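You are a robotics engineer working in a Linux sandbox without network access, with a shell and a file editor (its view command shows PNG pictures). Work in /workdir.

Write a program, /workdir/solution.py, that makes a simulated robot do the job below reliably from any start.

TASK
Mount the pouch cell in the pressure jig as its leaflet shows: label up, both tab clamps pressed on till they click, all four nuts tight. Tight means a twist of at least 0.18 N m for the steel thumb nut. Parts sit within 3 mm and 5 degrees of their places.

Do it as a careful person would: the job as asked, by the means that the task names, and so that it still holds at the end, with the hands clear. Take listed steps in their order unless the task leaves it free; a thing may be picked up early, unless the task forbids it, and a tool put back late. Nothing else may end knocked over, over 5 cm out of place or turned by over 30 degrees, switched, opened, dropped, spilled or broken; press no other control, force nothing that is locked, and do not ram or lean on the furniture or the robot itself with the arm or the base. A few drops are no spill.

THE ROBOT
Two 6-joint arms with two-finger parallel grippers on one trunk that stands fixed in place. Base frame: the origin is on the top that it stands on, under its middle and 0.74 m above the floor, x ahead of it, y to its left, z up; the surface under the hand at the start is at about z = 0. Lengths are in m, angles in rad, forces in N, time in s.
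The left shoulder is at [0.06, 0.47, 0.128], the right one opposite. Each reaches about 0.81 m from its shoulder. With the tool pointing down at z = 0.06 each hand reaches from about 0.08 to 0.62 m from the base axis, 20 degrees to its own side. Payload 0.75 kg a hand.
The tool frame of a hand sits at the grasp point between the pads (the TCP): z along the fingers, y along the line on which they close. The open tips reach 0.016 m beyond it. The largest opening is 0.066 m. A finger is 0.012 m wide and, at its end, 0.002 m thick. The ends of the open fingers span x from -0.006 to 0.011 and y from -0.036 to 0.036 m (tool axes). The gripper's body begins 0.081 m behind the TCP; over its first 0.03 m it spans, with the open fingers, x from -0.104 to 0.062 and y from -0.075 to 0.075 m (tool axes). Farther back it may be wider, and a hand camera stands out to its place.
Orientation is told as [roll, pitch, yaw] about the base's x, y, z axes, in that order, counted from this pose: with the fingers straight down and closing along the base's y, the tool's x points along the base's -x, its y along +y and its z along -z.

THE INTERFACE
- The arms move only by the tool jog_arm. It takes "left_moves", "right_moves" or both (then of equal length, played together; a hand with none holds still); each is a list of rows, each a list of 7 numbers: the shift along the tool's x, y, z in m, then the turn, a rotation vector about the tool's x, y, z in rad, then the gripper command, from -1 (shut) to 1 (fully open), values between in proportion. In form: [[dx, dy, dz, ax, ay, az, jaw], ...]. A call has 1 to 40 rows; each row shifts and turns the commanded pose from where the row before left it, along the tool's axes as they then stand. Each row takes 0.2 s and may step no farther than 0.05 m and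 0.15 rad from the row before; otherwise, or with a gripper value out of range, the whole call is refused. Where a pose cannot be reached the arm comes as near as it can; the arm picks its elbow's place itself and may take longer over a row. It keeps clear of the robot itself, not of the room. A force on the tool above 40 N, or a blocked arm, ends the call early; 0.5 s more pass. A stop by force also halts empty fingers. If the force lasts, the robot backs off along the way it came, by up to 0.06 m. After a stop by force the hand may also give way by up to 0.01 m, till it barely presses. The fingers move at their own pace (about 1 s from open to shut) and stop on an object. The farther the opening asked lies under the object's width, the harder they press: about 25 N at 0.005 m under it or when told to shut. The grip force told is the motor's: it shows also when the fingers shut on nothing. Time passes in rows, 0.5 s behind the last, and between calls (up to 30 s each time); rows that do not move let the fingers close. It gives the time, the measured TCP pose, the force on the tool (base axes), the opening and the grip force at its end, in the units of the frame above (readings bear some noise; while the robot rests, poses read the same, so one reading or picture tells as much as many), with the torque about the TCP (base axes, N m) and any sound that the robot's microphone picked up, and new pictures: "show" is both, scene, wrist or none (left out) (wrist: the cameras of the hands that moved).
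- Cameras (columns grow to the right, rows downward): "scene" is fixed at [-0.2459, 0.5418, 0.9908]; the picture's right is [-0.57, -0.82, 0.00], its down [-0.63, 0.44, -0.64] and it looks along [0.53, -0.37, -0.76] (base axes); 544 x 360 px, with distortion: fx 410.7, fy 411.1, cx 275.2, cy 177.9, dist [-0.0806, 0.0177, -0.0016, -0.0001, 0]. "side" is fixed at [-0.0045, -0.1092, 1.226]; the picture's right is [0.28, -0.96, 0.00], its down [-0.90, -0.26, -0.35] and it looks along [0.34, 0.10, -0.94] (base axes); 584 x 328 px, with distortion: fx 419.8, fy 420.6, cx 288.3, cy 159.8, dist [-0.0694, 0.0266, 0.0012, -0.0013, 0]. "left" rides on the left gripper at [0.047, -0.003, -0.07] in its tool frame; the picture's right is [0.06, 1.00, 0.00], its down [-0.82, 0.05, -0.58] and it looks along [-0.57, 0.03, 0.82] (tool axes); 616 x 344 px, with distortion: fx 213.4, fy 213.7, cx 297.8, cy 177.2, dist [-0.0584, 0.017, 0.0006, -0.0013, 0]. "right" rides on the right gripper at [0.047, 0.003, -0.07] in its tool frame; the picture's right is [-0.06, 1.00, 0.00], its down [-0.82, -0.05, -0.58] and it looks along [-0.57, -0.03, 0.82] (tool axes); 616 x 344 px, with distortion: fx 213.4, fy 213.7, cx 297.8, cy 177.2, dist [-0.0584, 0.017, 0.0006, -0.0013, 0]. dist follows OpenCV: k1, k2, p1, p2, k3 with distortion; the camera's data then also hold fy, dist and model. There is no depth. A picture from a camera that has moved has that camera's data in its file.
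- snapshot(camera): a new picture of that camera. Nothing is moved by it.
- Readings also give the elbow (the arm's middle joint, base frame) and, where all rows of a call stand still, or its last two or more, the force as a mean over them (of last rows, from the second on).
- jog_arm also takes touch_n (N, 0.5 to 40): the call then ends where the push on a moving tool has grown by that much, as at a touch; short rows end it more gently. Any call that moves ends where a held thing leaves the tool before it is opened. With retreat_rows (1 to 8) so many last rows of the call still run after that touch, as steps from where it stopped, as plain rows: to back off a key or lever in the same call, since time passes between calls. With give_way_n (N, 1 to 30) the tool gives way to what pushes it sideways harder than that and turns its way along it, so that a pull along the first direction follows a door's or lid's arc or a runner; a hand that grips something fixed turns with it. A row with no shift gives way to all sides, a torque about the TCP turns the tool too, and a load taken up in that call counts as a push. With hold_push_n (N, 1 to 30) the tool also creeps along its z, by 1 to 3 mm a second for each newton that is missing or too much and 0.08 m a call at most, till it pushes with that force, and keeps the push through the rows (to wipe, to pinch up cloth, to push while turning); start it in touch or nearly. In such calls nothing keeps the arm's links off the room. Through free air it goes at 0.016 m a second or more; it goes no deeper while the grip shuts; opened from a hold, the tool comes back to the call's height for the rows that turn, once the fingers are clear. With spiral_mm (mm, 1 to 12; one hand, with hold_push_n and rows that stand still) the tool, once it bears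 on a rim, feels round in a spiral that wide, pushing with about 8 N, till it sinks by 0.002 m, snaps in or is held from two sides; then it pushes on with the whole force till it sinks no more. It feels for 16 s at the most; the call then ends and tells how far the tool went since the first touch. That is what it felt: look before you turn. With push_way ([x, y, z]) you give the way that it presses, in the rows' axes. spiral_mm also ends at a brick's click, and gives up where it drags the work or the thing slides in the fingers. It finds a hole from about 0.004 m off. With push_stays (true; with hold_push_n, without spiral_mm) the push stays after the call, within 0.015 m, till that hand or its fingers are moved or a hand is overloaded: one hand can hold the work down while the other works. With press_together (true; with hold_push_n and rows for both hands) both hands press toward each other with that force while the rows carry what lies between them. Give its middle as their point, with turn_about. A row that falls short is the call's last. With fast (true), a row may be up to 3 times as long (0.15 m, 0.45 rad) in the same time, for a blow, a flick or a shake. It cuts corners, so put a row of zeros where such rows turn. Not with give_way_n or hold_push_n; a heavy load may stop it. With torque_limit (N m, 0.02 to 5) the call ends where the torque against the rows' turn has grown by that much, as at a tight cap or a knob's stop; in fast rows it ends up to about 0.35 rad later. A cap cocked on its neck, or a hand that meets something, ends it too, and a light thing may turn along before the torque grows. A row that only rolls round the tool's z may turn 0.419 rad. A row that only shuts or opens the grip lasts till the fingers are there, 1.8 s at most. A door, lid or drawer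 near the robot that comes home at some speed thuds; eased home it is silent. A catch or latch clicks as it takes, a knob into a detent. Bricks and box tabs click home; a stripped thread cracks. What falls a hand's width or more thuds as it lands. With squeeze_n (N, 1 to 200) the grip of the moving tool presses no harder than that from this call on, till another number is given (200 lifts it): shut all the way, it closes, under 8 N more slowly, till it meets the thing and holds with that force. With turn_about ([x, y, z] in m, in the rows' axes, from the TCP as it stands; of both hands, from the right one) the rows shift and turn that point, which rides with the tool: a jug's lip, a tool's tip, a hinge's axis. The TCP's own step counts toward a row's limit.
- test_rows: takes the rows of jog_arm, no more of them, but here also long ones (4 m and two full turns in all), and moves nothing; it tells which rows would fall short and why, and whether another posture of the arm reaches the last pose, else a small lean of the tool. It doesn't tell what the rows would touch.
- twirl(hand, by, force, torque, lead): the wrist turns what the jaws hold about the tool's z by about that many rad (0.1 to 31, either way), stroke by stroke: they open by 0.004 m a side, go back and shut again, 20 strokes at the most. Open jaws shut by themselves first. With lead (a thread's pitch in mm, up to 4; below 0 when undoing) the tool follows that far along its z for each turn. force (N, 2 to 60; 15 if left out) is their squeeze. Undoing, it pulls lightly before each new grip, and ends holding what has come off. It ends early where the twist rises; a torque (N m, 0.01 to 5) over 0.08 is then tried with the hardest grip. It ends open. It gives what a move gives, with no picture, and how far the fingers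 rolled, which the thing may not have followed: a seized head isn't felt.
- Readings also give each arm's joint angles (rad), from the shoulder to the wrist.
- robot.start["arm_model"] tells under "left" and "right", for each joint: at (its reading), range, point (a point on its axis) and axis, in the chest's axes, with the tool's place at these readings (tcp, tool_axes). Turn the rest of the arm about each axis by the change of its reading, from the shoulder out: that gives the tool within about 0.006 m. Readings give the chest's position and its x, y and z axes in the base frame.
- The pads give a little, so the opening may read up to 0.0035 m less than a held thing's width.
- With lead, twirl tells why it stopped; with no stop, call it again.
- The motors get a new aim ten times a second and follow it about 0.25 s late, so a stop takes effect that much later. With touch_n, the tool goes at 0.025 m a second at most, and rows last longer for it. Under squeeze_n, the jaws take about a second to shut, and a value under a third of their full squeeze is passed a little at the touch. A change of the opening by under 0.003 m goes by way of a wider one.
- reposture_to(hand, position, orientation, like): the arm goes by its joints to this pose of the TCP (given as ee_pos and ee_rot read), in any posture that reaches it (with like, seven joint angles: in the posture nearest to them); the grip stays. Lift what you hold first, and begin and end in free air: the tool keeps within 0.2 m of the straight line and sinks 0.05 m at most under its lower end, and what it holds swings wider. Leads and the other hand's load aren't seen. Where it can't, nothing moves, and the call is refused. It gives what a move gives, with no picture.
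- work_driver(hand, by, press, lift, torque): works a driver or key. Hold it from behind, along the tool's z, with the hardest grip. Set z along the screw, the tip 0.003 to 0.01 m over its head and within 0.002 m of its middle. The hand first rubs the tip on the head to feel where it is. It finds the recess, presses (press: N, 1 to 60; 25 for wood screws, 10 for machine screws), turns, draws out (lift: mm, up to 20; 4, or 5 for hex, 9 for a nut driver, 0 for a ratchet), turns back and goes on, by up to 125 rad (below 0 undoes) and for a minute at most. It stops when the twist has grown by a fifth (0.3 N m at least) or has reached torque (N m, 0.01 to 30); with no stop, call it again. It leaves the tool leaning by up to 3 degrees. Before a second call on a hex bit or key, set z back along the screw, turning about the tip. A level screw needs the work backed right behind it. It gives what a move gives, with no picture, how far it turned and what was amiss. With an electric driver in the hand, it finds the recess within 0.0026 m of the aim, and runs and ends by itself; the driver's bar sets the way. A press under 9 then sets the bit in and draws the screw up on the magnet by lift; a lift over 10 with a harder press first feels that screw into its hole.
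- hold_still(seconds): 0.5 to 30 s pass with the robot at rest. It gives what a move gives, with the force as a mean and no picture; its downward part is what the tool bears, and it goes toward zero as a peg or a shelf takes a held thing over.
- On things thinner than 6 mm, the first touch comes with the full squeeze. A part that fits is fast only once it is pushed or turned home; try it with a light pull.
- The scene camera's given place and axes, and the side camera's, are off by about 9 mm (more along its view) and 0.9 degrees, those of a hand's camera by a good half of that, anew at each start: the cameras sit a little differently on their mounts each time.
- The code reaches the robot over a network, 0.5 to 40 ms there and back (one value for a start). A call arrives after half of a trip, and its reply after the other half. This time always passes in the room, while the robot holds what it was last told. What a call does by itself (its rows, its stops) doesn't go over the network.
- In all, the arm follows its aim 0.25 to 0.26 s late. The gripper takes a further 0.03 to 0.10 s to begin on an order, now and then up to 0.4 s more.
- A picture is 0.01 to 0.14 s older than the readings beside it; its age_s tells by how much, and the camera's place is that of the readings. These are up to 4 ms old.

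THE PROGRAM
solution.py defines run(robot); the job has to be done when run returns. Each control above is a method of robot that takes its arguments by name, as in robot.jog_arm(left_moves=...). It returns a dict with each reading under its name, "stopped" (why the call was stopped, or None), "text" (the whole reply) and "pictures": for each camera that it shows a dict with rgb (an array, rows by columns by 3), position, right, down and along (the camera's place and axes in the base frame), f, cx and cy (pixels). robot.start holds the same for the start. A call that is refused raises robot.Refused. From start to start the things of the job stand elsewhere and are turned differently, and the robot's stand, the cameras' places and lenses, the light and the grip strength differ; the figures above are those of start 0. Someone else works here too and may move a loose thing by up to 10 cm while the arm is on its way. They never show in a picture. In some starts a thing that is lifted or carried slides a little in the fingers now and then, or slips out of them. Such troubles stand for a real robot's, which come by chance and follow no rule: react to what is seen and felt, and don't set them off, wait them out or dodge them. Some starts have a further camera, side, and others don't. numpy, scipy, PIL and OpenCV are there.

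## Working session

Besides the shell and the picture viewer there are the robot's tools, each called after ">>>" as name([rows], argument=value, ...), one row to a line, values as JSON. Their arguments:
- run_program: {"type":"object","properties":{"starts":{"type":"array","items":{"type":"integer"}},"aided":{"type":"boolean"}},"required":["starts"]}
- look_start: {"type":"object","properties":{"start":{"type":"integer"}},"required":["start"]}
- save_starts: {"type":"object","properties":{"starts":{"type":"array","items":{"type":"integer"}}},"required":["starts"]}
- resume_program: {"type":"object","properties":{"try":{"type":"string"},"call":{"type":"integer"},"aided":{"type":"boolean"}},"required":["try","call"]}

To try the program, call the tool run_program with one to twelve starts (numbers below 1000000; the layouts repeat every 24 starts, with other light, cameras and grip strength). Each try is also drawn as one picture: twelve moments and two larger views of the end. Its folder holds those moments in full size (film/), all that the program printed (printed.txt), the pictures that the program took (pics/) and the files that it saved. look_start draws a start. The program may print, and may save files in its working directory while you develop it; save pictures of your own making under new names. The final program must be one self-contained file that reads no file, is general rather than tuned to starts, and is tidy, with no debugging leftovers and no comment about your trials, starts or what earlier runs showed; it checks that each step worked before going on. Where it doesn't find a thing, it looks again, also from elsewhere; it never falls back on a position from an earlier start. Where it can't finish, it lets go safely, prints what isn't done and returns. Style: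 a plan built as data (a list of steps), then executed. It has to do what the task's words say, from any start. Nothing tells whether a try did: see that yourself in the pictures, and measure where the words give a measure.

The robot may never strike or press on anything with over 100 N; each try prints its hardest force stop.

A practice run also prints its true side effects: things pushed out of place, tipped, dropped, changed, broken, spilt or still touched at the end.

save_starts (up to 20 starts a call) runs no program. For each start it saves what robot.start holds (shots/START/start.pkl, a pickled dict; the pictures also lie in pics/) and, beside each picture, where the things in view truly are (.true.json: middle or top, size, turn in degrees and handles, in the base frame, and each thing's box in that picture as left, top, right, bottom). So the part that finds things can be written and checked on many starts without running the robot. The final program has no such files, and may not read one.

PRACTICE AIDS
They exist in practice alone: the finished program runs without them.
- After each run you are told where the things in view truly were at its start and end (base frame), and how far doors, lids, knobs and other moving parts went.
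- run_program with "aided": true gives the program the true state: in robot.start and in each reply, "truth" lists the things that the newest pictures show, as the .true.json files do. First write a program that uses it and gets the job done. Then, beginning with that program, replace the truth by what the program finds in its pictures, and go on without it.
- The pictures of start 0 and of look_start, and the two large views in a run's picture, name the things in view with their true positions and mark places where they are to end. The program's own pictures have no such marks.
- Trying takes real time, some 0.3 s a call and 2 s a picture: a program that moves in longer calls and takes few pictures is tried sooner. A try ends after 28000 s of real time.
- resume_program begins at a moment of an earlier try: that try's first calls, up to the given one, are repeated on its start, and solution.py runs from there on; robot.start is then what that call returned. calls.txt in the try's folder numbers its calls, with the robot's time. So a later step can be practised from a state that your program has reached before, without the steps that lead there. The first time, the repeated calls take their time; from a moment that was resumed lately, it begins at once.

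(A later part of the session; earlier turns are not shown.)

>>> run_program(starts=[72,73,74,75,82,84,86,88,89,90,91,92], aided=true)

```text
start 72: the program ran to its end; ended at 1467 s after 904 calls; force stops 1, the hardest at 48 N; side effects: none; picture: runs/033_start72/film.png
truly, at the start (base frame, m): jig base middle [0.307, 0.212, 0.056], turned 14.0 degrees; silicone pad middle [0.108, 0.233, 0.004], turned -144.0 degrees; silicone pad middle [0.156, 0.364, 0.004], turned -3.0 degrees; pouch cell middle [0.4, 0.422, 0.011], turned -37.0 degrees; pressure plate middle [0.475, 0.28, 0.02], turned -90.0 degrees; black top plate middle [0.475, 0.12, 0.021], turned -90.0 degrees; blue spring middle [0.336, 0.089, 0.021], turned -14.0 degrees; blue spring middle [0.174, 0.188, 0.015], turned -28.0 degrees; blue spring middle [0.274, 0.09, 0.021], turned -112.0 degrees; blue spring middle [0.419, -0.055, 0.021], turned -92.0 degrees; black tab clamp middle [0.535, 0.018, 0.016], turned 38.0 degrees; red tab clamp middle [0.299, 0.422, 0.016], turned -95.0 degrees; steel thumb nut middle [0.071, 0.107, 0.007], turned 79.0 degrees; steel thumb nut middle [0.134, 0.13, 0.007], turned 98.0 degrees; steel thumb nut middle [0.117, -0.058, 0.007], turned 43.0 degrees; steel thumb nut middle [0.505, -0.058, 0.013], turned 144.0 degrees
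truly, at the end (base frame, m): jig base middle [0.306, 0.213, 0.056], turned 14.0 degrees; silicone pad middle [0.301, 0.235, 0.044], turned -166.0 degrees; silicone pad middle [0.301, 0.235, 0.026], turned 14.0 degrees; pouch cell middle [0.305, 0.217, 0.035], turned 14.0 degrees; pressure plate middle [0.301, 0.235, 0.061], turned -166.0 degrees; black top plate middle [0.301, 0.234, 0.1], turned -166.0 degrees; blue spring middle [0.356, 0.218, 0.071], turned -8.0 degrees; blue spring middle [0.26, 0.193, 0.07], turned -40.0 degrees; blue spring middle [0.245, 0.251, 0.07], turned -129.0 degrees; blue spring middle [0.341, 0.276, 0.07], turned -97.0 degrees; black tab clamp middle [0.302, 0.164, 0.041], turned 14.0 degrees; red tab clamp middle [0.333, 0.172, 0.041], turned 14.0 degrees; steel thumb nut middle [0.357, 0.218, 0.1], turned 106.0 degrees; steel thumb nut middle [0.245, 0.252, 0.1], turned 121.0 degrees; steel thumb nut middle [0.342, 0.276, 0.1], turned 130.0 degrees; steel thumb nut middle [0.26, 0.194, 0.1], turned 92.0 degrees
lay in the lower pad: the arm did not get through: stopped in row 4 (left hand): the force on the tool passed its limit at 48 N (the readings are from after the stop); the commanded pose is now the measured one
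screw on nut 1: the arm did not get through: stopped in row 8 (left hand): the held thing left the tool; the commanded pose is now the measured one
All four nuts resist a twist of 0.24 N m.
The cell is mounted.

start 73: the program ran to its end; ended at 1696 s after 1069 calls; force stops 0; side effects: none; picture: runs/033_start73/film.png
truly, at the start (base frame, m): jig base middle [0.231, 0.228, 0.056], turned -142.0 degrees; silicone pad middle [0.239, 0.37, 0.01], turned -90.0 degrees; silicone pad middle [0.25, 0.457, 0.01], turned -172.0 degrees; pouch cell middle [0.486, 0.359, 0.011], turned -71.0 degrees; pressure plate middle [0.442, 0.242, 0.02], turned 176.0 degrees; black top plate middle [0.475, 0.12, 0.021], turned -90.0 degrees; blue spring middle [0.258, -0.034, 0.021], turned -111.0 degrees; blue spring middle [0.165, -0.139, 0.015], turned 87.0 degrees; blue spring middle [0.437, -0.043, 0.021], turned -92.0 degrees; blue spring middle [0.221, -0.054, 0.021], turned 122.0 degrees; black tab clamp middle [0.335, 0.08, 0.016], turned -162.0 degrees; red tab clamp middle [0.343, 0.456, 0.016], turned 29.0 degrees; steel thumb nut middle [0.353, 0.357, 0.013], turned 97.0 degrees; steel thumb nut middle [0.398, 0.019, 0.013], turned -167.0 degrees; steel thumb nut middle [0.533, -0.062, 0.013], turned 95.0 degrees; steel thumb nut middle [0.386, 0.085, 0.013], turned -23.0 degrees
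truly, at the end (base frame, m): jig base middle [0.231, 0.227, 0.056], turned -143.0 degrees; silicone pad middle [0.245, 0.21, 0.025], turned -143.0 degrees; silicone pad middle [0.246, 0.209, 0.043], turned -143.0 degrees; pouch cell middle [0.234, 0.224, 0.034], turned -143.0 degrees; pressure plate middle [0.245, 0.209, 0.061], turned -143.0 degrees; black top plate middle [0.246, 0.209, 0.1], turned -143.0 degrees; blue spring middle [0.266, 0.263, 0.07], turned -13.0 degrees; blue spring middle [0.187, 0.204, 0.07], turned 109.0 degrees; blue spring middle [0.303, 0.215, 0.07], turned -61.0 degrees; blue spring middle [0.223, 0.155, 0.07], turned 91.0 degrees; black tab clamp middle [0.216, 0.274, 0.041], turned -143.0 degrees; red tab clamp middle [0.191, 0.255, 0.041], turned -140.0 degrees; steel thumb nut middle [0.267, 0.263, 0.1], turned -11.0 degrees; steel thumb nut middle [0.223, 0.155, 0.1], turned 104.0 degrees; steel thumb nut middle [0.303, 0.215, 0.1], turned 78.0 degrees; steel thumb nut middle [0.187, 0.203, 0.1], turned -131.0 degrees
put on spring 2: the spring has slid too far in the fingers
All four nuts resist a twist of 0.23 N m.
The cell is mounted.

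start 74: the program ran to its end; ended at 1687 s after 1008 calls; force stops 0; side effects: none; picture: runs/033_start74/film.png
truly, at the start (base frame, m): jig base middle [0.297, 0.21, 0.056], turned -90.0 degrees; silicone pad middle [0.124, 0.134, 0.004], turned -18.0 degrees; silicone pad middle [0.275, 0.469, 0.01], turned 69.0 degrees; pouch cell middle [0.41, 0.414, 0.011], turned 11.0 degrees; pressure plate middle [0.476, 0.237, 0.02], turned 73.0 degrees; black top plate middle [0.487, 0.099, 0.021], turned 2.0 degrees; blue spring middle [0.288, 0.366, 0.021], turned -23.0 degrees; blue spring middle [0.131, 0.309, 0.015], turned 138.0 degrees; blue spring middle [0.308, 0.301, 0.021], turned -171.0 degrees; blue spring middle [0.269, 0.107, 0.021], turned -144.0 degrees; black tab clamp middle [0.328, 0.081, 0.016], turned -124.0 degrees; red tab clamp middle [0.245, 0.305, 0.016], turned -62.0 degrees; steel thumb nut middle [0.164, 0.211, 0.007], turned 131.0 degrees; steel thumb nut middle [0.555, -0.072, 0.007], turned 141.0 degrees; steel thumb nut middle [0.205, 0.024, 0.011], turned 21.0 degrees; steel thumb nut middle [0.395, -0.026, 0.013], turned 77.0 degrees
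truly, at the end (base frame, m): jig base middle [0.298, 0.21, 0.056], turned -91.0 degrees; silicone pad middle [0.32, 0.21, 0.025], turned 89.0 degrees; silicone pad middle [0.321, 0.209, 0.043], turned 90.0 degrees; pouch cell middle [0.302, 0.209, 0.034], turned -90.0 degrees; pressure plate middle [0.321, 0.209, 0.061], turned 89.0 degrees; black top plate middle [0.321, 0.21, 0.1], turned -91.0 degrees; blue spring middle [0.35, 0.159, 0.07], turned -24.0 degrees; blue spring middle [0.351, 0.259, 0.07], turned -158.0 degrees; blue spring middle [0.291, 0.26, 0.07], turned -128.0 degrees; blue spring middle [0.29, 0.16, 0.07], turned -36.0 degrees; black tab clamp middle [0.252, 0.226, 0.041], turned -91.0 degrees; red tab clamp middle [0.252, 0.194, 0.041], turned -90.0 degrees; steel thumb nut middle [0.35, 0.159, 0.1], turned 75.0 degrees; steel thumb nut middle [0.351, 0.259, 0.1], turned -43.0 degrees; steel thumb nut middle [0.29, 0.16, 0.1], turned -78.0 degrees; steel thumb nut middle [0.291, 0.26, 0.1], turned 5.0 degrees
All four nuts resist a twist of 0.23 N m.
The cell is mounted.

start 75: the program ran to its end; ended at 1658 s after 1034 calls; force stops 0; side effects: none; picture: runs/033_start75/film.png
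truly, at the start (base frame, m): jig base middle [0.288, 0.202, 0.056], turned -180.0 degrees; silicone pad middle [0.235, 0.359, 0.01], turned -11.0 degrees; silicone pad middle [0.243, 0.454, 0.01], turned -54.0 degrees; pouch cell middle [0.371, 0.354, 0.011], turned -2.0 degrees; pressure plate middle [0.475, 0.28, 0.02], turned -90.0 degrees; black top plate middle [0.475, 0.12, 0.021], turned -90.0 degrees; blue spring middle [0.225, 0.057, 0.021], turned 79.0 degrees; blue spring middle [0.284, -0.076, 0.021], turned -77.0 degrees; blue spring middle [0.475, -0.089, 0.015], turned 150.0 degrees; blue spring middle [0.113, -0.019, 0.015], turned 98.0 degrees; black tab clamp middle [0.406, 0.104, 0.016], turned -142.0 degrees; red tab clamp middle [0.555, 0.17, 0.01], turned 168.0 degrees; steel thumb nut middle [0.181, 0.227, 0.007], turned -95.0 degrees; steel thumb nut middle [0.041, 0.083, 0.007], turned -121.0 degrees; steel thumb nut middle [0.384, -0.033, 0.013], turned -88.0 degrees; steel thumb nut middle [0.117, 0.199, 0.007], turned 104.0 degrees
truly, at the end (base frame, m): jig base middle [0.288, 0.203, 0.056], turned 179.0 degrees; silicone pad middle [0.287, 0.18, 0.025], turned 0.0 degrees; silicone pad middle [0.288, 0.18, 0.043], turned 179.0 degrees; pouch cell middle [0.288, 0.199, 0.034], turned 179.0 degrees; pressure plate middle [0.287, 0.179, 0.061], turned 180.0 degrees; black top plate middle [0.288, 0.179, 0.1], turned 179.0 degrees; blue spring middle [0.338, 0.21, 0.07], turned 67.0 degrees; blue spring middle [0.238, 0.21, 0.07], turned -54.0 degrees; blue spring middle [0.337, 0.15, 0.07], turned 155.0 degrees; blue spring middle [0.238, 0.15, 0.07], turned 72.0 degrees; black tab clamp middle [0.304, 0.248, 0.041], turned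 -180.0 degrees; red tab clamp middle [0.272, 0.249, 0.041], turned -180.0 degrees; steel thumb nut middle [0.237, 0.151, 0.1], turned 117.0 degrees; steel thumb nut middle [0.238, 0.211, 0.1], turned 68.0 degrees; steel thumb nut middle [0.338, 0.21, 0.1], turned -162.0 degrees; steel thumb nut middle [0.337, 0.15, 0.1], turned 36.0 degrees
press on the black clamp: the black tab clamp has not clicked onto its terminal
All four nuts resist a twist of 0.23 N m.
The cell is mounted.

start 82: the program ran to its end; ended at 1618 s after 979 calls; force stops 0; side effects: none; picture: runs/033_start82/film.png
truly, at the start (base frame, m): jig base middle [0.297, 0.21, 0.056], turned -90.0 degrees; silicone pad middle [0.259, 0.39, 0.01], turned -156.0 degrees; silicone pad middle [0.127, 0.325, 0.004], turned 163.0 degrees; pouch cell middle [0.359, 0.409, 0.011], turned -49.0 degrees; pressure plate middle [0.47, 0.254, 0.02], turned -15.0 degrees; black top plate middle [0.475, 0.12, 0.021], turned -90.0 degrees; blue spring middle [0.292, -0.095, 0.007], turned -178.0 degrees; blue spring middle [0.192, 0.026, 0.015], turned -57.0 degrees; blue spring middle [0.401, -0.047, 0.021], turned 38.0 degrees; blue spring middle [0.299, 0.12, 0.021], turned 115.0 degrees; black tab clamp middle [0.403, 0.081, 0.016], turned -91.0 degrees; red tab clamp middle [0.508, 0.34, 0.016], turned 85.0 degrees; steel thumb nut middle [0.35, 0.063, 0.013], turned -157.0 degrees; steel thumb nut middle [0.288, 0.005, 0.013], turned -117.0 degrees; steel thumb nut middle [0.343, 0.317, 0.013], turned -87.0 degrees; steel thumb nut middle [0.158, 0.125, 0.007], turned -134.0 degrees
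truly, at the end (base frame, m): jig base middle [0.298, 0.211, 0.056], turned -90.0 degrees; silicone pad middle [0.32, 0.21, 0.044], turned -90.0 degrees; silicone pad middle [0.32, 0.21, 0.026], turned -90.0 degrees; pouch cell middle [0.302, 0.211, 0.035], turned -90.0 degrees; pressure plate middle [0.321, 0.211, 0.061], turned -90.0 degrees; black top plate middle [0.321, 0.211, 0.1], turned -90.0 degrees; blue spring middle [0.351, 0.26, 0.07], turned -23.0 degrees; blue spring middle [0.29, 0.26, 0.07], turned -36.0 degrees; blue spring middle [0.29, 0.161, 0.07], turned 45.0 degrees; blue spring middle [0.351, 0.161, 0.07], turned -15.0 degrees; black tab clamp middle [0.252, 0.227, 0.041], turned -90.0 degrees; red tab clamp middle [0.252, 0.195, 0.041], turned -89.0 degrees; steel thumb nut middle [0.29, 0.161, 0.1], turned 140.0 degrees; steel thumb nut middle [0.29, 0.261, 0.1], turned -174.0 degrees; steel thumb nut middle [0.35, 0.161, 0.1], turned -159.0 degrees; steel thumb nut middle [0.35, 0.261, 0.1], turned -57.0 degrees
screw on nut 1: the thumb nut is no longer where it was
screw on nut 1: the thumb nut is no longer where it was
All four nuts resist a twist of 0.24 N m.
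The cell is mounted.

start 84: the program ran to its end; ended at 1797 s after 1144 calls; force stops 0; side effects: none; picture: runs/033_start84/film.png
truly, at the start (base frame, m): jig base middle [0.346, 0.228, 0.056], turned 8.0 degrees; silicone pad middle [0.131, 0.223, 0.004], turned 117.0 degrees; silicone pad middle [0.212, 0.427, 0.01], turned 5.0 degrees; pouch cell middle [0.122, 0.339, 0.005], turned 16.0 degrees; pressure plate middle [0.368, 0.393, 0.02], turned -108.0 degrees; black top plate middle [0.475, 0.12, 0.021], turned -90.0 degrees; blue spring middle [0.261, 0.351, 0.021], turned 144.0 degrees; blue spring middle [0.391, -0.012, 0.021], turned -24.0 degrees; blue spring middle [0.526, -0.07, 0.021], turned -37.0 degrees; blue spring middle [0.4, -0.076, 0.021], turned -117.0 degrees; black tab clamp middle [0.338, -0.074, 0.016], turned 47.0 degrees; red tab clamp middle [0.511, 0.381, 0.016], turned 64.0 degrees; steel thumb nut middle [0.153, 0.099, 0.007], turned 138.0 degrees; steel thumb nut middle [0.261, -0.068, 0.013], turned -125.0 degrees; steel thumb nut middle [0.438, 0.009, 0.013], turned -141.0 degrees; steel thumb nut middle [0.323, 0.101, 0.013], turned -100.0 degrees
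truly, at the end (base frame, m): jig base middle [0.346, 0.228, 0.056], turned 7.0 degrees; silicone pad middle [0.344, 0.25, 0.025], turned -173.0 degrees; silicone pad middle [0.343, 0.251, 0.043], turned -173.0 degrees; pouch cell middle [0.346, 0.233, 0.034], turned 7.0 degrees; pressure plate middle [0.344, 0.25, 0.061], turned -173.0 degrees; black top plate middle [0.343, 0.251, 0.1], turned -173.0 degrees; blue spring middle [0.297, 0.215, 0.07], turned 137.0 degrees; blue spring middle [0.29, 0.274, 0.07], turned 14.0 degrees; blue spring middle [0.397, 0.227, 0.07], turned -77.0 degrees; blue spring middle [0.389, 0.286, 0.07], turned -94.0 degrees; black tab clamp middle [0.336, 0.18, 0.041], turned 7.0 degrees; red tab clamp middle [0.367, 0.184, 0.041], turned 10.0 degrees; steel thumb nut middle [0.29, 0.274, 0.1], turned 22.0 degrees; steel thumb nut middle [0.397, 0.227, 0.1], turned -111.0 degrees; steel thumb nut middle [0.389, 0.286, 0.1], turned 96.0 degrees; steel thumb nut middle [0.298, 0.214, 0.1], turned -170.0 degrees
All four nuts resist a twist of 0.22 N m.
The cell is mounted.

start 86: the program ran to its end; ended at 6683 s after 4196 calls; force stops 0; side effects: none; picture: runs/033_start86/film.png
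truly, at the start (base frame, m): jig base middle [0.315, 0.244, 0.056], turned -92.0 degrees; silicone pad middle [0.158, 0.177, 0.004], turned -129.0 degrees; silicone pad middle [0.056, 0.298, 0.004], turned 47.0 degrees; pouch cell middle [0.269, 0.441, 0.011], turned -103.0 degrees; pressure plate middle [0.489, 0.357, 0.02], turned -71.0 degrees; black top plate middle [0.475, 0.12, 0.021], turned -90.0 degrees; blue spring middle [0.188, -0.002, 0.007], turned -93.0 degrees; blue spring middle [0.381, -0.036, 0.021], turned -81.0 degrees; blue spring middle [0.404, 0.023, 0.021], turned 35.0 degrees; blue spring middle [0.346, 0.121, 0.021], turned -3.0 degrees; black tab clamp middle [0.52, -0.091, 0.01], turned 153.0 degrees; red tab clamp middle [0.503, 0.467, 0.017], turned 17.0 degrees; steel thumb nut middle [0.524, -0.003, 0.013], turned 61.0 degrees; steel thumb nut middle [0.422, -0.065, 0.013], turned -116.0 degrees; steel thumb nut middle [0.311, 0.072, 0.013], turned 175.0 degrees; steel thumb nut middle [0.194, -0.07, 0.007], turned -69.0 degrees
truly, at the end (base frame, m): jig base middle [0.298, 0.268, 0.056], turned -117.0 degrees; silicone pad middle [0.317, 0.258, 0.025], turned -117.0 degrees; silicone pad middle [0.318, 0.258, 0.043], turned 63.0 degrees; pouch cell middle [0.301, 0.266, 0.034], turned -117.0 degrees; pressure plate middle [0.318, 0.257, 0.061], turned -117.0 degrees; black top plate middle [0.318, 0.258, 0.1], turned -117.0 degrees; blue spring middle [0.367, 0.288, 0.07], turned 145.0 degrees; blue spring middle [0.314, 0.316, 0.07], turned -105.0 degrees; blue spring middle [0.269, 0.226, 0.07], turned 11.0 degrees; blue spring middle [0.322, 0.199, 0.07], turned -3.0 degrees; black tab clamp middle [0.264, 0.303,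 0.041], turned -117.0 degrees; red tab clamp middle [0.249, 0.274, 0.041], turned -117.0 degrees; steel thumb nut middle [0.268, 0.226, 0.1], turned -97.0 degrees; steel thumb nut middle [0.367, 0.288, 0.1], turned 102.0 degrees; steel thumb nut middle [0.314, 0.316, 0.1], turned 58.0 degrees; steel thumb nut middle [0.322, 0.199, 0.1], turned 137.0 degrees
press on the black clamp: the black tab clamp is no longer where it was
tighten the nuts crosswise: the nuts do not get tight
tighten the nuts crosswise: the nuts do not get tight
tighten the nuts crosswise: the nuts do not get tight
All four nuts resist a twist of 0.19 N m.
The cell is mounted.

start 88: the program ran to its end; ended at 2242 s after 1415 calls; force stops 0; side effects: none; picture: runs/033_start88/film.png
truly, at the start (base frame, m): jig base middle [0.297, 0.21, 0.056], turned -90.0 degrees; silicone pad middle [0.142, 0.209, 0.004], turned 24.0 degrees; silicone pad middle [0.147, 0.291, 0.004], turned 87.0 degrees; pouch cell middle [0.379, 0.395, 0.011], turned -90.0 degrees; pressure plate middle [0.477, 0.289, 0.02], turned -18.0 degrees; black top plate middle [0.494, 0.142, 0.021], turned -7.0 degrees; blue spring middle [0.215, 0.035, 0.021], turned -87.0 degrees; blue spring middle [0.435, -0.024, 0.021], turned -131.0 degrees; blue spring middle [0.483, -0.095, 0.007], turned -179.0 degrees; blue spring middle [0.114, 0.072, 0.015], turned -34.0 degrees; black tab clamp middle [0.44, -0.083, 0.012], turned 161.0 degrees; red tab clamp middle [0.278, 0.378, 0.016], turned 132.0 degrees; steel thumb nut middle [0.277, 0.053, 0.013], turned 25.0 degrees; steel thumb nut middle [0.076, -0.053, 0.007], turned -158.0 degrees; steel thumb nut middle [0.114, 0.127, 0.007], turned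 172.0 degrees; steel thumb nut middle [0.548, 0.004, 0.01], turned -64.0 degrees
truly, at the end (base frame, m): jig base middle [0.297, 0.211, 0.056], turned -90.0 degrees; silicone pad middle [0.319, 0.212, 0.025], turned 89.0 degrees; silicone pad middle [0.319, 0.211, 0.043], turned 90.0 degrees; pouch cell middle [0.301, 0.212, 0.034], turned -91.0 degrees; pressure plate middle [0.32, 0.211, 0.061], turned -90.0 degrees; black top plate middle [0.319, 0.212, 0.1], turned -91.0 degrees; blue spring middle [0.349, 0.161, 0.07], turned -67.0 degrees; blue spring middle [0.289, 0.162, 0.07], turned -161.0 degrees; blue spring middle [0.35, 0.261, 0.07], turned -128.0 degrees; blue spring middle [0.29, 0.262, 0.07], turned -3.0 degrees; black tab clamp middle [0.251, 0.228, 0.041], turned -90.0 degrees; red tab clamp middle [0.251, 0.196, 0.041], turned -90.0 degrees; steel thumb nut middle [0.29, 0.262, 0.1], turned -4.0 degrees; steel thumb nut middle [0.349, 0.161, 0.1], turned 136.0 degrees; steel thumb nut middle [0.289, 0.162, 0.1], turned 115.0 degrees; steel thumb nut middle [0.35, 0.261, 0.1], turned 64.0 degrees
screw on nut 1: the arm did not get through: stopped in row 8 (left hand): the held thing left the tool; the commanded pose is now the measured one
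screw on nut 1: the arm did not get through: stopped in row 8 (left hand): the held thing left the tool; the commanded pose is now the measured one
All four nuts resist a twist of 0.21 N m.
The cell is mounted.

start 89: the program ran to its end; ended at 1826 s after 1174 calls; force stops 0; side effects: none; picture: runs/033_start89/film.png
truly, at the start (base frame, m): jig base middle [0.285, 0.234, 0.056], turned -79.0 degrees; silicone pad middle [0.19, 0.37, 0.008], turned -20.0 degrees; silicone pad middle [0.227, 0.463, 0.01], turned 114.0 degrees; pouch cell middle [0.379, 0.395, 0.011], turned -90.0 degrees; pressure plate middle [0.475, 0.28, 0.02], turned -90.0 degrees; black top plate middle [0.452, 0.119, 0.021], turned -148.0 degrees; blue spring middle [0.332, 0.342, 0.021], turned 165.0 degrees; blue spring middle [0.36, -0.095, 0.007], turned -180.0 degrees; blue spring middle [0.434, -0.047, 0.021], turned -149.0 degrees; blue spring middle [0.191, 0.062, 0.015], turned -65.0 degrees; black tab clamp middle [0.324, -0.093, 0.01], turned -77.0 degrees; red tab clamp middle [0.285, 0.346, 0.016], turned 43.0 degrees; steel thumb nut middle [0.312, 0.105, 0.013], turned 32.0 degrees; steel thumb nut middle [0.323, 0.052, 0.013], turned 46.0 degrees; steel thumb nut middle [0.408, 0.004, 0.013], turned -16.0 degrees; steel thumb nut middle [0.201, 0.118, 0.008], turned -102.0 degrees
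truly, at the end (base frame, m): jig base middle [0.284, 0.235, 0.056], turned -80.0 degrees; silicone pad middle [0.306, 0.238, 0.044], turned -80.0 degrees; silicone pad middle [0.306, 0.238, 0.026], turned 99.0 degrees; pouch cell middle [0.288, 0.236, 0.035], turned -80.0 degrees; pressure plate middle [0.307, 0.238, 0.061], turned -80.0 degrees; black top plate middle [0.307, 0.238, 0.1], turned -80.0 degrees; blue spring middle [0.269, 0.283, 0.07], turned -146.0 degrees; blue spring middle [0.328, 0.293, 0.07], turned 6.0 degrees; blue spring middle [0.286, 0.184, 0.07], turned -177.0 degrees; blue spring middle [0.344, 0.195, 0.07], turned -13.0 degrees; black tab clamp middle [0.236, 0.243, 0.041], turned -80.0 degrees; red tab clamp middle [0.242, 0.211, 0.041], turned -81.0 degrees; steel thumb nut middle [0.285, 0.184, 0.1], turned 8.0 degrees; steel thumb nut middle [0.269, 0.283, 0.1], turned 37.0 degrees; steel thumb nut middle [0.344, 0.194, 0.1], turned -36.0 degrees; steel thumb nut middle [0.328, 0.293, 0.1], turned -87.0 degrees
All four nuts resist a twist of 0.22 N m.
The cell is mounted.

start 90: the program ran to its end; ended at 2017 s after 1275 calls; force stops 0; side effects: none; picture: runs/033_start90/film.png
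truly, at the start (base frame, m): jig base middle [0.298, 0.21, 0.056], turned -90.0 degrees; silicone pad middle [0.188, 0.411, 0.007], turned -91.0 degrees; silicone pad middle [0.267, 0.451, 0.01], turned -2.0 degrees; pouch cell middle [0.348, 0.366, 0.011], turned 13.0 degrees; pressure plate middle [0.495, 0.35, 0.02], turned -111.0 degrees; black top plate middle [0.475, 0.074, 0.021], turned 102.0 degrees; blue spring middle [0.191, -0.073, 0.015], turned -123.0 degrees; blue spring middle [0.183, 0.112, 0.015], turned 142.0 degrees; blue spring middle [0.391, 0.105, 0.021], turned 121.0 degrees; black tab clamp middle [0.263, 0.117, 0.016], turned -37.0 degrees; red tab clamp middle [0.195, 0.297, 0.01], turned 177.0 degrees; steel thumb nut middle [0.193, 0.346, 0.007], turned 71.0 degrees; steel thumb nut middle [0.377, -0.06, 0.013], turned -81.0 degrees; steel thumb nut middle [0.289, 0.054, 0.013], turned -109.0 degrees; steel thumb nut middle [0.244, -0.065, 0.013], turned -135.0 degrees; grey t-shirt middle [0.37, -0.468, 0.03], its own corners (two of the hem, then the upper outer ends) [[0.424, -0.538, 0.005], [0.407, -0.556, 0.006], [0.341, -0.51, 0.005], [0.358, -0.532, 0.005]], the middle of its top edge [0.337, -0.41, 0.032], 14% lying open
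truly, at the end (base frame, m): jig base middle [0.297, 0.21, 0.056], turned -91.0 degrees; silicone pad middle [0.319, 0.211, 0.043], turned -91.0 degrees; silicone pad middle [0.325, 0.21, 0.025], turned -91.0 degrees; pouch cell middle [0.302, 0.21, 0.033], turned -91.0 degrees; pressure plate middle [0.32, 0.21, 0.06], turned -91.0 degrees; black top plate middle [0.32, 0.21, 0.099], turned 90.0 degrees; black tab clamp middle [0.252, 0.227, 0.041], turned -91.0 degrees; red tab clamp middle [0.251, 0.195, 0.041], turned -90.0 degrees; steel thumb nut middle [0.289, 0.16, 0.099], turned -133.0 degrees; steel thumb nut middle [0.35, 0.26, 0.1], turned 131.0 degrees; steel thumb nut middle [0.29, 0.26, 0.099], turned -166.0 degrees; steel thumb nut middle [0.349, 0.16, 0.1], turned 107.0 degrees; jig kit board middle [0.375, 0.21, 0.01], turned -90.0 degrees; grey t-shirt middle [0.37, -0.468, 0.03], its own corners (two of the hem, then the upper outer ends) [[0.424, -0.538, 0.005], [0.407, -0.556, 0.006], [0.341, -0.51, 0.005], [0.358, -0.532, 0.005]], the middle of its top edge [0.337, -0.41, 0.032], 14% lying open; laundry basket middle [0.375, -0.35, 0.042], turned -90.0 degrees; pressure jig leaflet middle [0.69, 0.26, 0.133], turned -90.0 degrees
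screw on nut 3: the arm did not get through: stopped in row 7 (left hand): the held thing left the tool; the commanded pose is now the measured one
All four nuts resist a twist of 0.21 N m.
The cell is mounted.

start 91: the program ran to its end; ended at 2115 s after 1344 calls; force stops 0; side effects: none; picture: runs/033_start91/film.png
truly, at the start (base frame, m): jig base middle [0.303, 0.207, 0.056], turned 87.0 degrees; silicone pad middle [0.46, 0.348, 0.01], turned 78.0 degrees; silicone pad middle [0.418, 0.462, 0.01], turned 91.0 degrees; pouch cell middle [0.349, 0.377, 0.011], turned -179.0 degrees; pressure plate middle [0.469, 0.238, 0.02], turned -178.0 degrees; black top plate middle [0.475, 0.12, 0.021], turned -90.0 degrees; blue spring middle [0.167, 0.255, 0.015], turned -152.0 degrees; blue spring middle [0.31, 0.05, 0.021], turned 179.0 degrees; blue spring middle [0.306, 0.298, 0.021], turned -130.0 degrees; blue spring middle [0.403, 0.018, 0.021], turned 92.0 degrees; black tab clamp middle [0.53, -0.042, 0.016], turned -2.0 degrees; red tab clamp middle [0.156, 0.379, 0.01], turned 75.0 degrees; steel thumb nut middle [0.195, 0.298, 0.007], turned -86.0 degrees; steel thumb nut middle [0.143, 0.134, 0.007], turned 63.0 degrees; steel thumb nut middle [0.321, 0.095, 0.013], turned -114.0 degrees; steel thumb nut middle [0.428, -0.058, 0.013], turned 88.0 degrees
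truly, at the end (base frame, m): jig base middle [0.3, 0.21, 0.056], turned 83.0 degrees; silicone pad middle [0.279, 0.212, 0.025], turned 83.0 degrees; silicone pad middle [0.278, 0.212, 0.043], turned 82.0 degrees; pouch cell middle [0.295, 0.21, 0.034], turned 83.0 degrees; pressure plate middle [0.278, 0.213, 0.061], turned 82.0 degrees; black top plate middle [0.278, 0.213, 0.1], turned -97.0 degrees; blue spring middle [0.255, 0.266, 0.07], turned -160.0 degrees; blue spring middle [0.242, 0.167, 0.07], turned -144.0 degrees; blue spring middle [0.301, 0.159, 0.07], turned -87.0 degrees; blue spring middle [0.314, 0.258, 0.07], turned 91.0 degrees; black tab clamp middle [0.344, 0.188, 0.041], turned 83.0 degrees; red tab clamp middle [0.348, 0.22, 0.041], turned 83.0 degrees; steel thumb nut middle [0.255, 0.266, 0.1], turned 147.0 degrees; steel thumb nut middle [0.242, 0.167, 0.1], turned -68.0 degrees; steel thumb nut middle [0.301, 0.159, 0.1], turned -157.0 degrees; steel thumb nut middle [0.314, 0.258, 0.1], turned 29.0 degrees
lay in the cell, label up: the pouch cell is no longer where it was
press on the red clamp: the arm did not get through: out of reach
press on the red clamp: the arm did not get through: out of reach
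press on the black clamp: the black tab clamp is no longer where it was
lay in the upper pad: the silicone pad has slid too far in the fingers
All four nuts resist a twist of 0.21 N m.
The cell is mounted.

start 92: the program ran to its end; ended at 2088 s after 1375 calls; force stops 0; side effects: none; picture: runs/033_start92/film.png
truly, at the start (base frame, m): jig base middle [0.149, 0.184, 0.053], turned 7.0 degrees; silicone pad middle [0.251, 0.334, 0.01], turned 84.0 degrees; silicone pad middle [0.213, 0.441, 0.01], turned 133.0 degrees; pouch cell middle [0.331, 0.462, 0.011], turned -84.0 degrees; pressure plate middle [0.475, 0.28, 0.02], turned -90.0 degrees; black top plate middle [0.475, 0.12, 0.021], turned -90.0 degrees; blue spring middle [0.226, 0.036, 0.021], turned -131.0 degrees; blue spring middle [0.452, -0.045, 0.021], turned 174.0 degrees; blue spring middle [0.554, -0.083, 0.015], turned -71.0 degrees; blue spring middle [0.339, -0.093, 0.015], turned 48.0 degrees; black tab clamp middle [0.397, 0.072, 0.016], turned 172.0 degrees; red tab clamp middle [0.386, 0.209, 0.016], turned 174.0 degrees; steel thumb nut middle [0.043, 0.084, 0.007], turned -29.0 degrees; steel thumb nut middle [0.279, -0.04, 0.013], turned -87.0 degrees; steel thumb nut middle [0.364, 0.317, 0.013], turned 3.0 degrees; steel thumb nut middle [0.549, -0.034, 0.008], turned 66.0 degrees
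truly, at the end (base frame, m): jig base middle [0.153, 0.194, 0.053], turned 9.0 degrees; silicone pad middle [0.15, 0.217, 0.04], turned 8.0 degrees; silicone pad middle [0.15, 0.216, 0.023], turned 9.0 degrees; pouch cell middle [0.152, 0.199, 0.032], turned 9.0 degrees; pressure plate middle [0.149, 0.216, 0.058], turned -172.0 degrees; black top plate middle [0.148, 0.218, 0.097], turned -171.0 degrees; blue spring middle [0.103, 0.18, 0.066], turned -100.0 degrees; blue spring middle [0.094, 0.239, 0.065], turned 150.0 degrees; blue spring middle [0.202, 0.195, 0.07], turned 0.0 degrees; blue spring middle [0.193, 0.254, 0.068], turned 91.0 degrees; black tab clamp middle [0.144, 0.146, 0.038], turned 8.0 degrees; red tab clamp middle [0.176, 0.151, 0.039], turned 7.0 degrees; steel thumb nut middle [0.202, 0.195, 0.099], turned -124.0 degrees; steel thumb nut middle [0.103, 0.18, 0.096], turned -64.0 degrees; steel thumb nut middle [0.193, 0.254, 0.098], turned 25.0 degrees; steel thumb nut middle [0.094, 0.239, 0.094], turned 127.0 degrees
lay in the cell, label up: there is no way to grip the pouch cell
lay in the cell, label up: there is no way to grip the pouch cell
screw on nut 3: the arm did not get through: out of reach
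All four nuts resist a twist of 0.23 N m.
The cell is mounted.
```

```bash
cd /workdir && ls && wc -l src/* && for d in runs/033_*; do echo "== $d"; grep -c pop $d/log.txt; grep -E "meas" $d/log.txt | cut -c1-220; done
```

```text
build.py
dev
lg
mont.py
pics
runs
shots
solution.py
src
src_old1
src_old2
src_old3
st
start0
v
   173 src/10_geometry.py
   175 src/20_shapes.py
   169 src/25_parts.py
   134 src/30_camera.py
   158 src/40_fit.py
   222 src/45_search.py
   216 src/50_plan.py
   153 src/60_arm.py
   247 src/70_job.py
   353 src/80_mount.py
    62 src/90_run.py
  2062 total
== runs/033_start72
0
   STOP [64] stopped in row 4 (left hand): the force on the tool passed its limit at 48 N (the readings are from after the stop); the commanded pose is now the measured one
TROUBLE lay in the lower pad the arm did not get through: stopped in row 4 (left hand): the force on the tool passed its limit at 48 N (the readings are from after the stop); the commanded pose is now the measured one [6
   STOP [446] stopped in row 8 (left hand): the held thing left the tool; the commanded pose is now the measured one
TROUBLE screw on nut 1 the arm did not get through: stopped in row 8 (left hand): the held thing left the tool; the commanded pose is now the measured one [446] ['screw_on', 'bring', 'fetch', 'take', 'glide', 'follow', '
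-- measure
   meas 0.00:0.33 0.01:0.42 0.06:0.45 0.09:0.40 0.12:0.38 0.17:0.39
   meas 0.01:0.17 0.05:0.16 0.09:0.10 0.13:0.03 0.16:0.03 0.20:-0.01
   meas 0.00:0.29 0.02:0.38 0.06:0.43 0.09:0.40 0.13:0.32 0.17:0.31
   meas 0.02:0.10 0.06:0.06 0.10:0.04 0.13:-0.01 0.16:0.02 0.18:0.19
== runs/033_start73
0
-- measure
   meas 0.03:-0.03 0.06:-0.02 0.10:-0.13 0.13:-0.01 0.16:0.07 0.17:0.29
   meas 0.02:0.12 0.06:0.06 0.09:0.07 0.13:0.04 0.17:0.03 0.19:0.08
   meas 0.01:0.15 0.05:0.16 0.09:0.09 0.13:0.04 0.16:0.01 0.20:-0.02
   meas 0.04:-0.08 0.08:-0.08 0.11:-0.02 0.12:0.05 0.15:0.16 0.17:0.33
== runs/033_start74
0
-- measure
   meas 0.01:0.24 0.05:0.20 0.07:0.28 0.10:0.32 0.13:0.34 0.17:0.34
   meas 0.03:0.10 0.06:0.08 0.10:0.06 0.13:-0.02 0.16:0.05 0.20:0.08
   meas 0.00:0.23 0.04:0.28 0.07:0.24 0.12:0.22 0.15:0.19 0.19:0.14
   meas 0.03:0.05 0.05:0.13 0.08:0.21 0.10:0.30 0.13:0.35 0.15:0.45
== runs/033_start75
2
-- measure
   meas 0.00:0.21 0.03:0.27 0.06:0.37 0.10:0.26 0.13:0.33 0.16:0.32
   meas 0.02:0.14 0.05:0.15 0.06:0.35 0.08:0.45 0.11:0.62 0.14:0.59
   meas 0.02:0.11 0.06:0.09 0.10:0.02 0.13:-0.01 0.17:-0.04 0.18:0.16
   meas 0.01:0.24 0.04:0.32 0.06:0.34 0.10:0.33 0.13:0.33 0.16:0.33
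== runs/033_start82
0
-- measure
   meas 0.00:0.32 0.01:0.52 0.04:0.49 0.08:0.50 0.11:0.45 0.15:0.44
   meas 0.00:0.30 0.03:0.29 0.08:0.25 0.11:0.22 0.15:0.19 0.18:0.12
   meas 0.00:0.28 0.03:0.45 0.06:0.42 0.10:0.33 0.13:0.37 0.18:0.32
   meas 0.01:0.25 0.04:0.19 0.08:0.17 0.11:0.14 0.15:0.10 0.19:0.09
== runs/033_start84
0
-- measure
   meas 0.00:0.27 0.02:0.40 0.06:0.34 0.09:0.36 0.13:0.30 0.17:0.26
   meas 0.03:0.02 0.07:-0.02 0.09:-0.02 0.12:0.14 0.13:0.29 0.16:0.41
   meas 0.00:0.17 0.03:0.31 0.06:0.37 0.09:0.35 0.14:0.23 0.17:0.28
   meas 0.01:0.27 0.03:0.26 0.07:0.26 0.10:0.20 0.15:0.13 0.18:0.20
== runs/033_start86
0
-- measure
   meas -0.00:0.30 0.01:0.54 0.04:0.51 0.08:0.40 0.12:0.48 0.16:0.42
   meas -0.01:0.33 0.02:0.38 0.06:0.36 0.09:0.38 0.13:0.33 0.16:0.40
   meas -0.00:0.28 0.02:0.37 0.05:0.46 0.08:0.43 0.12:0.30 0.16:0.37
   meas 0.02:0.15 0.05:0.21 0.06:0.34 0.08:0.44 0.12:0.48 0.16:0.48
== runs/033_start88
0
   STOP [592] stopped in row 8 (left hand): the held thing left the tool; the commanded pose is now the measured one
TROUBLE screw on nut 1 the arm did not get through: stopped in row 8 (left hand): the held thing left the tool; the commanded pose is now the measured one [592] ['screw_on', 'bring', 'fetch', 'take', 'glide', 'follow', '
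   STOP [617] stopped in row 8 (left hand): the held thing left the tool; the commanded pose is now the measured one
TROUBLE screw on nut 1 the arm did not get through: stopped in row 8 (left hand): the held thing left the tool; the commanded pose is now the measured one [617] ['screw_on', 'bring', 'fetch', 'take', 'glide', 'follow', '
-- measure
   meas 0.04:-0.04 0.07:-0.06 0.10:-0.08 0.13:0.03 0.15:0.10 0.18:0.20
   meas -0.00:0.31 0.01:0.45 0.05:0.43 0.09:0.43 0.12:0.40 0.16:0.35
   meas 0.03:0.05 0.06:0.03 0.10:0.05 0.14:-0.12 0.17:-0.02 0.21:-0.13
   meas 0.00:0.28 0.03:0.27 0.06:0.31 0.11:0.24 0.13:0.30 0.18:0.17
== runs/033_start89
0
-- measure
   meas 0.02:0.14 0.06:0.10 0.09:0.08 0.13:0.07 0.18:-0.11 0.19:0.06
   meas 0.00:0.32 0.02:0.41 0.06:0.45 0.09:0.35 0.12:0.37 0.16:0.40
   meas 0.01:0.22 0.03:0.39 0.07:0.30 0.10:0.30 0.14:0.20 0.18:0.15
   meas 0.03:0.11 0.07:0.07 0.10:0.02 0.14:-0.06 0.16:0.05 0.19:0.12
== runs/033_start90
0
   STOP [512] stopped in row 7 (left hand): the held thing left the tool; the commanded pose is now the measured one
TROUBLE screw on nut 3 the arm did not get through: stopped in row 7 (left hand): the held thing left the tool; the commanded pose is now the measured one [512] ['screw_on', 'bring', 'travel', 'swing', 'follow', 'play']
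-- measure
   meas -0.00:0.28 0.02:0.39 0.06:0.36 0.09:0.40 0.13:0.34 0.16:0.38
   meas 0.00:0.30 0.03:0.33 0.07:0.31 0.10:0.26 0.14:0.22 0.18:0.11
   meas -0.00:0.32 0.01:0.42 0.06:0.33 0.10:0.33 0.13:0.30 0.16:0.32
   meas 0.02:0.12 0.06:0.05 0.10:0.01 0.13:-0.03 0.17:-0.05 0.21:-0.09
== runs/033_start91
0
-- measure
   meas 0.03:-0.03 0.07:-0.05 0.11:-0.13 0.15:-0.11 0.18:-0.16 0.21:-0.03
   meas 0.01:0.29 0.02:0.50 0.06:0.43 0.10:0.37 0.13:0.32 0.18:0.24
   meas 0.03:0.02 0.07:0.01 0.10:-0.02 0.13:-0.06 0.17:-0.11 0.21:-0.03
   meas 0.03:0.00 0.07:-0.04 0.09:0.10 0.12:0.14 0.13:0.27 0.15:0.40
== runs/033_start92
0
-- measure
   meas 0.01:0.14 0.05:0.18 0.09:0.16 0.13:-0.01 0.16:0.05 0.21:-0.05
   meas -0.00:0.26 0.03:0.38 0.06:0.39 0.09:0.41 0.12:0.45 0.16:0.43
   meas 0.04:-0.08 0.07:-0.05 0.10:-0.09 0.12:0.13 0.15:0.13 0.16:0.37
   meas 0.04:-0.11 0.05:0.05 0.08:0.19 0.10:0.33 0.12:0.41 0.15:0.49
```

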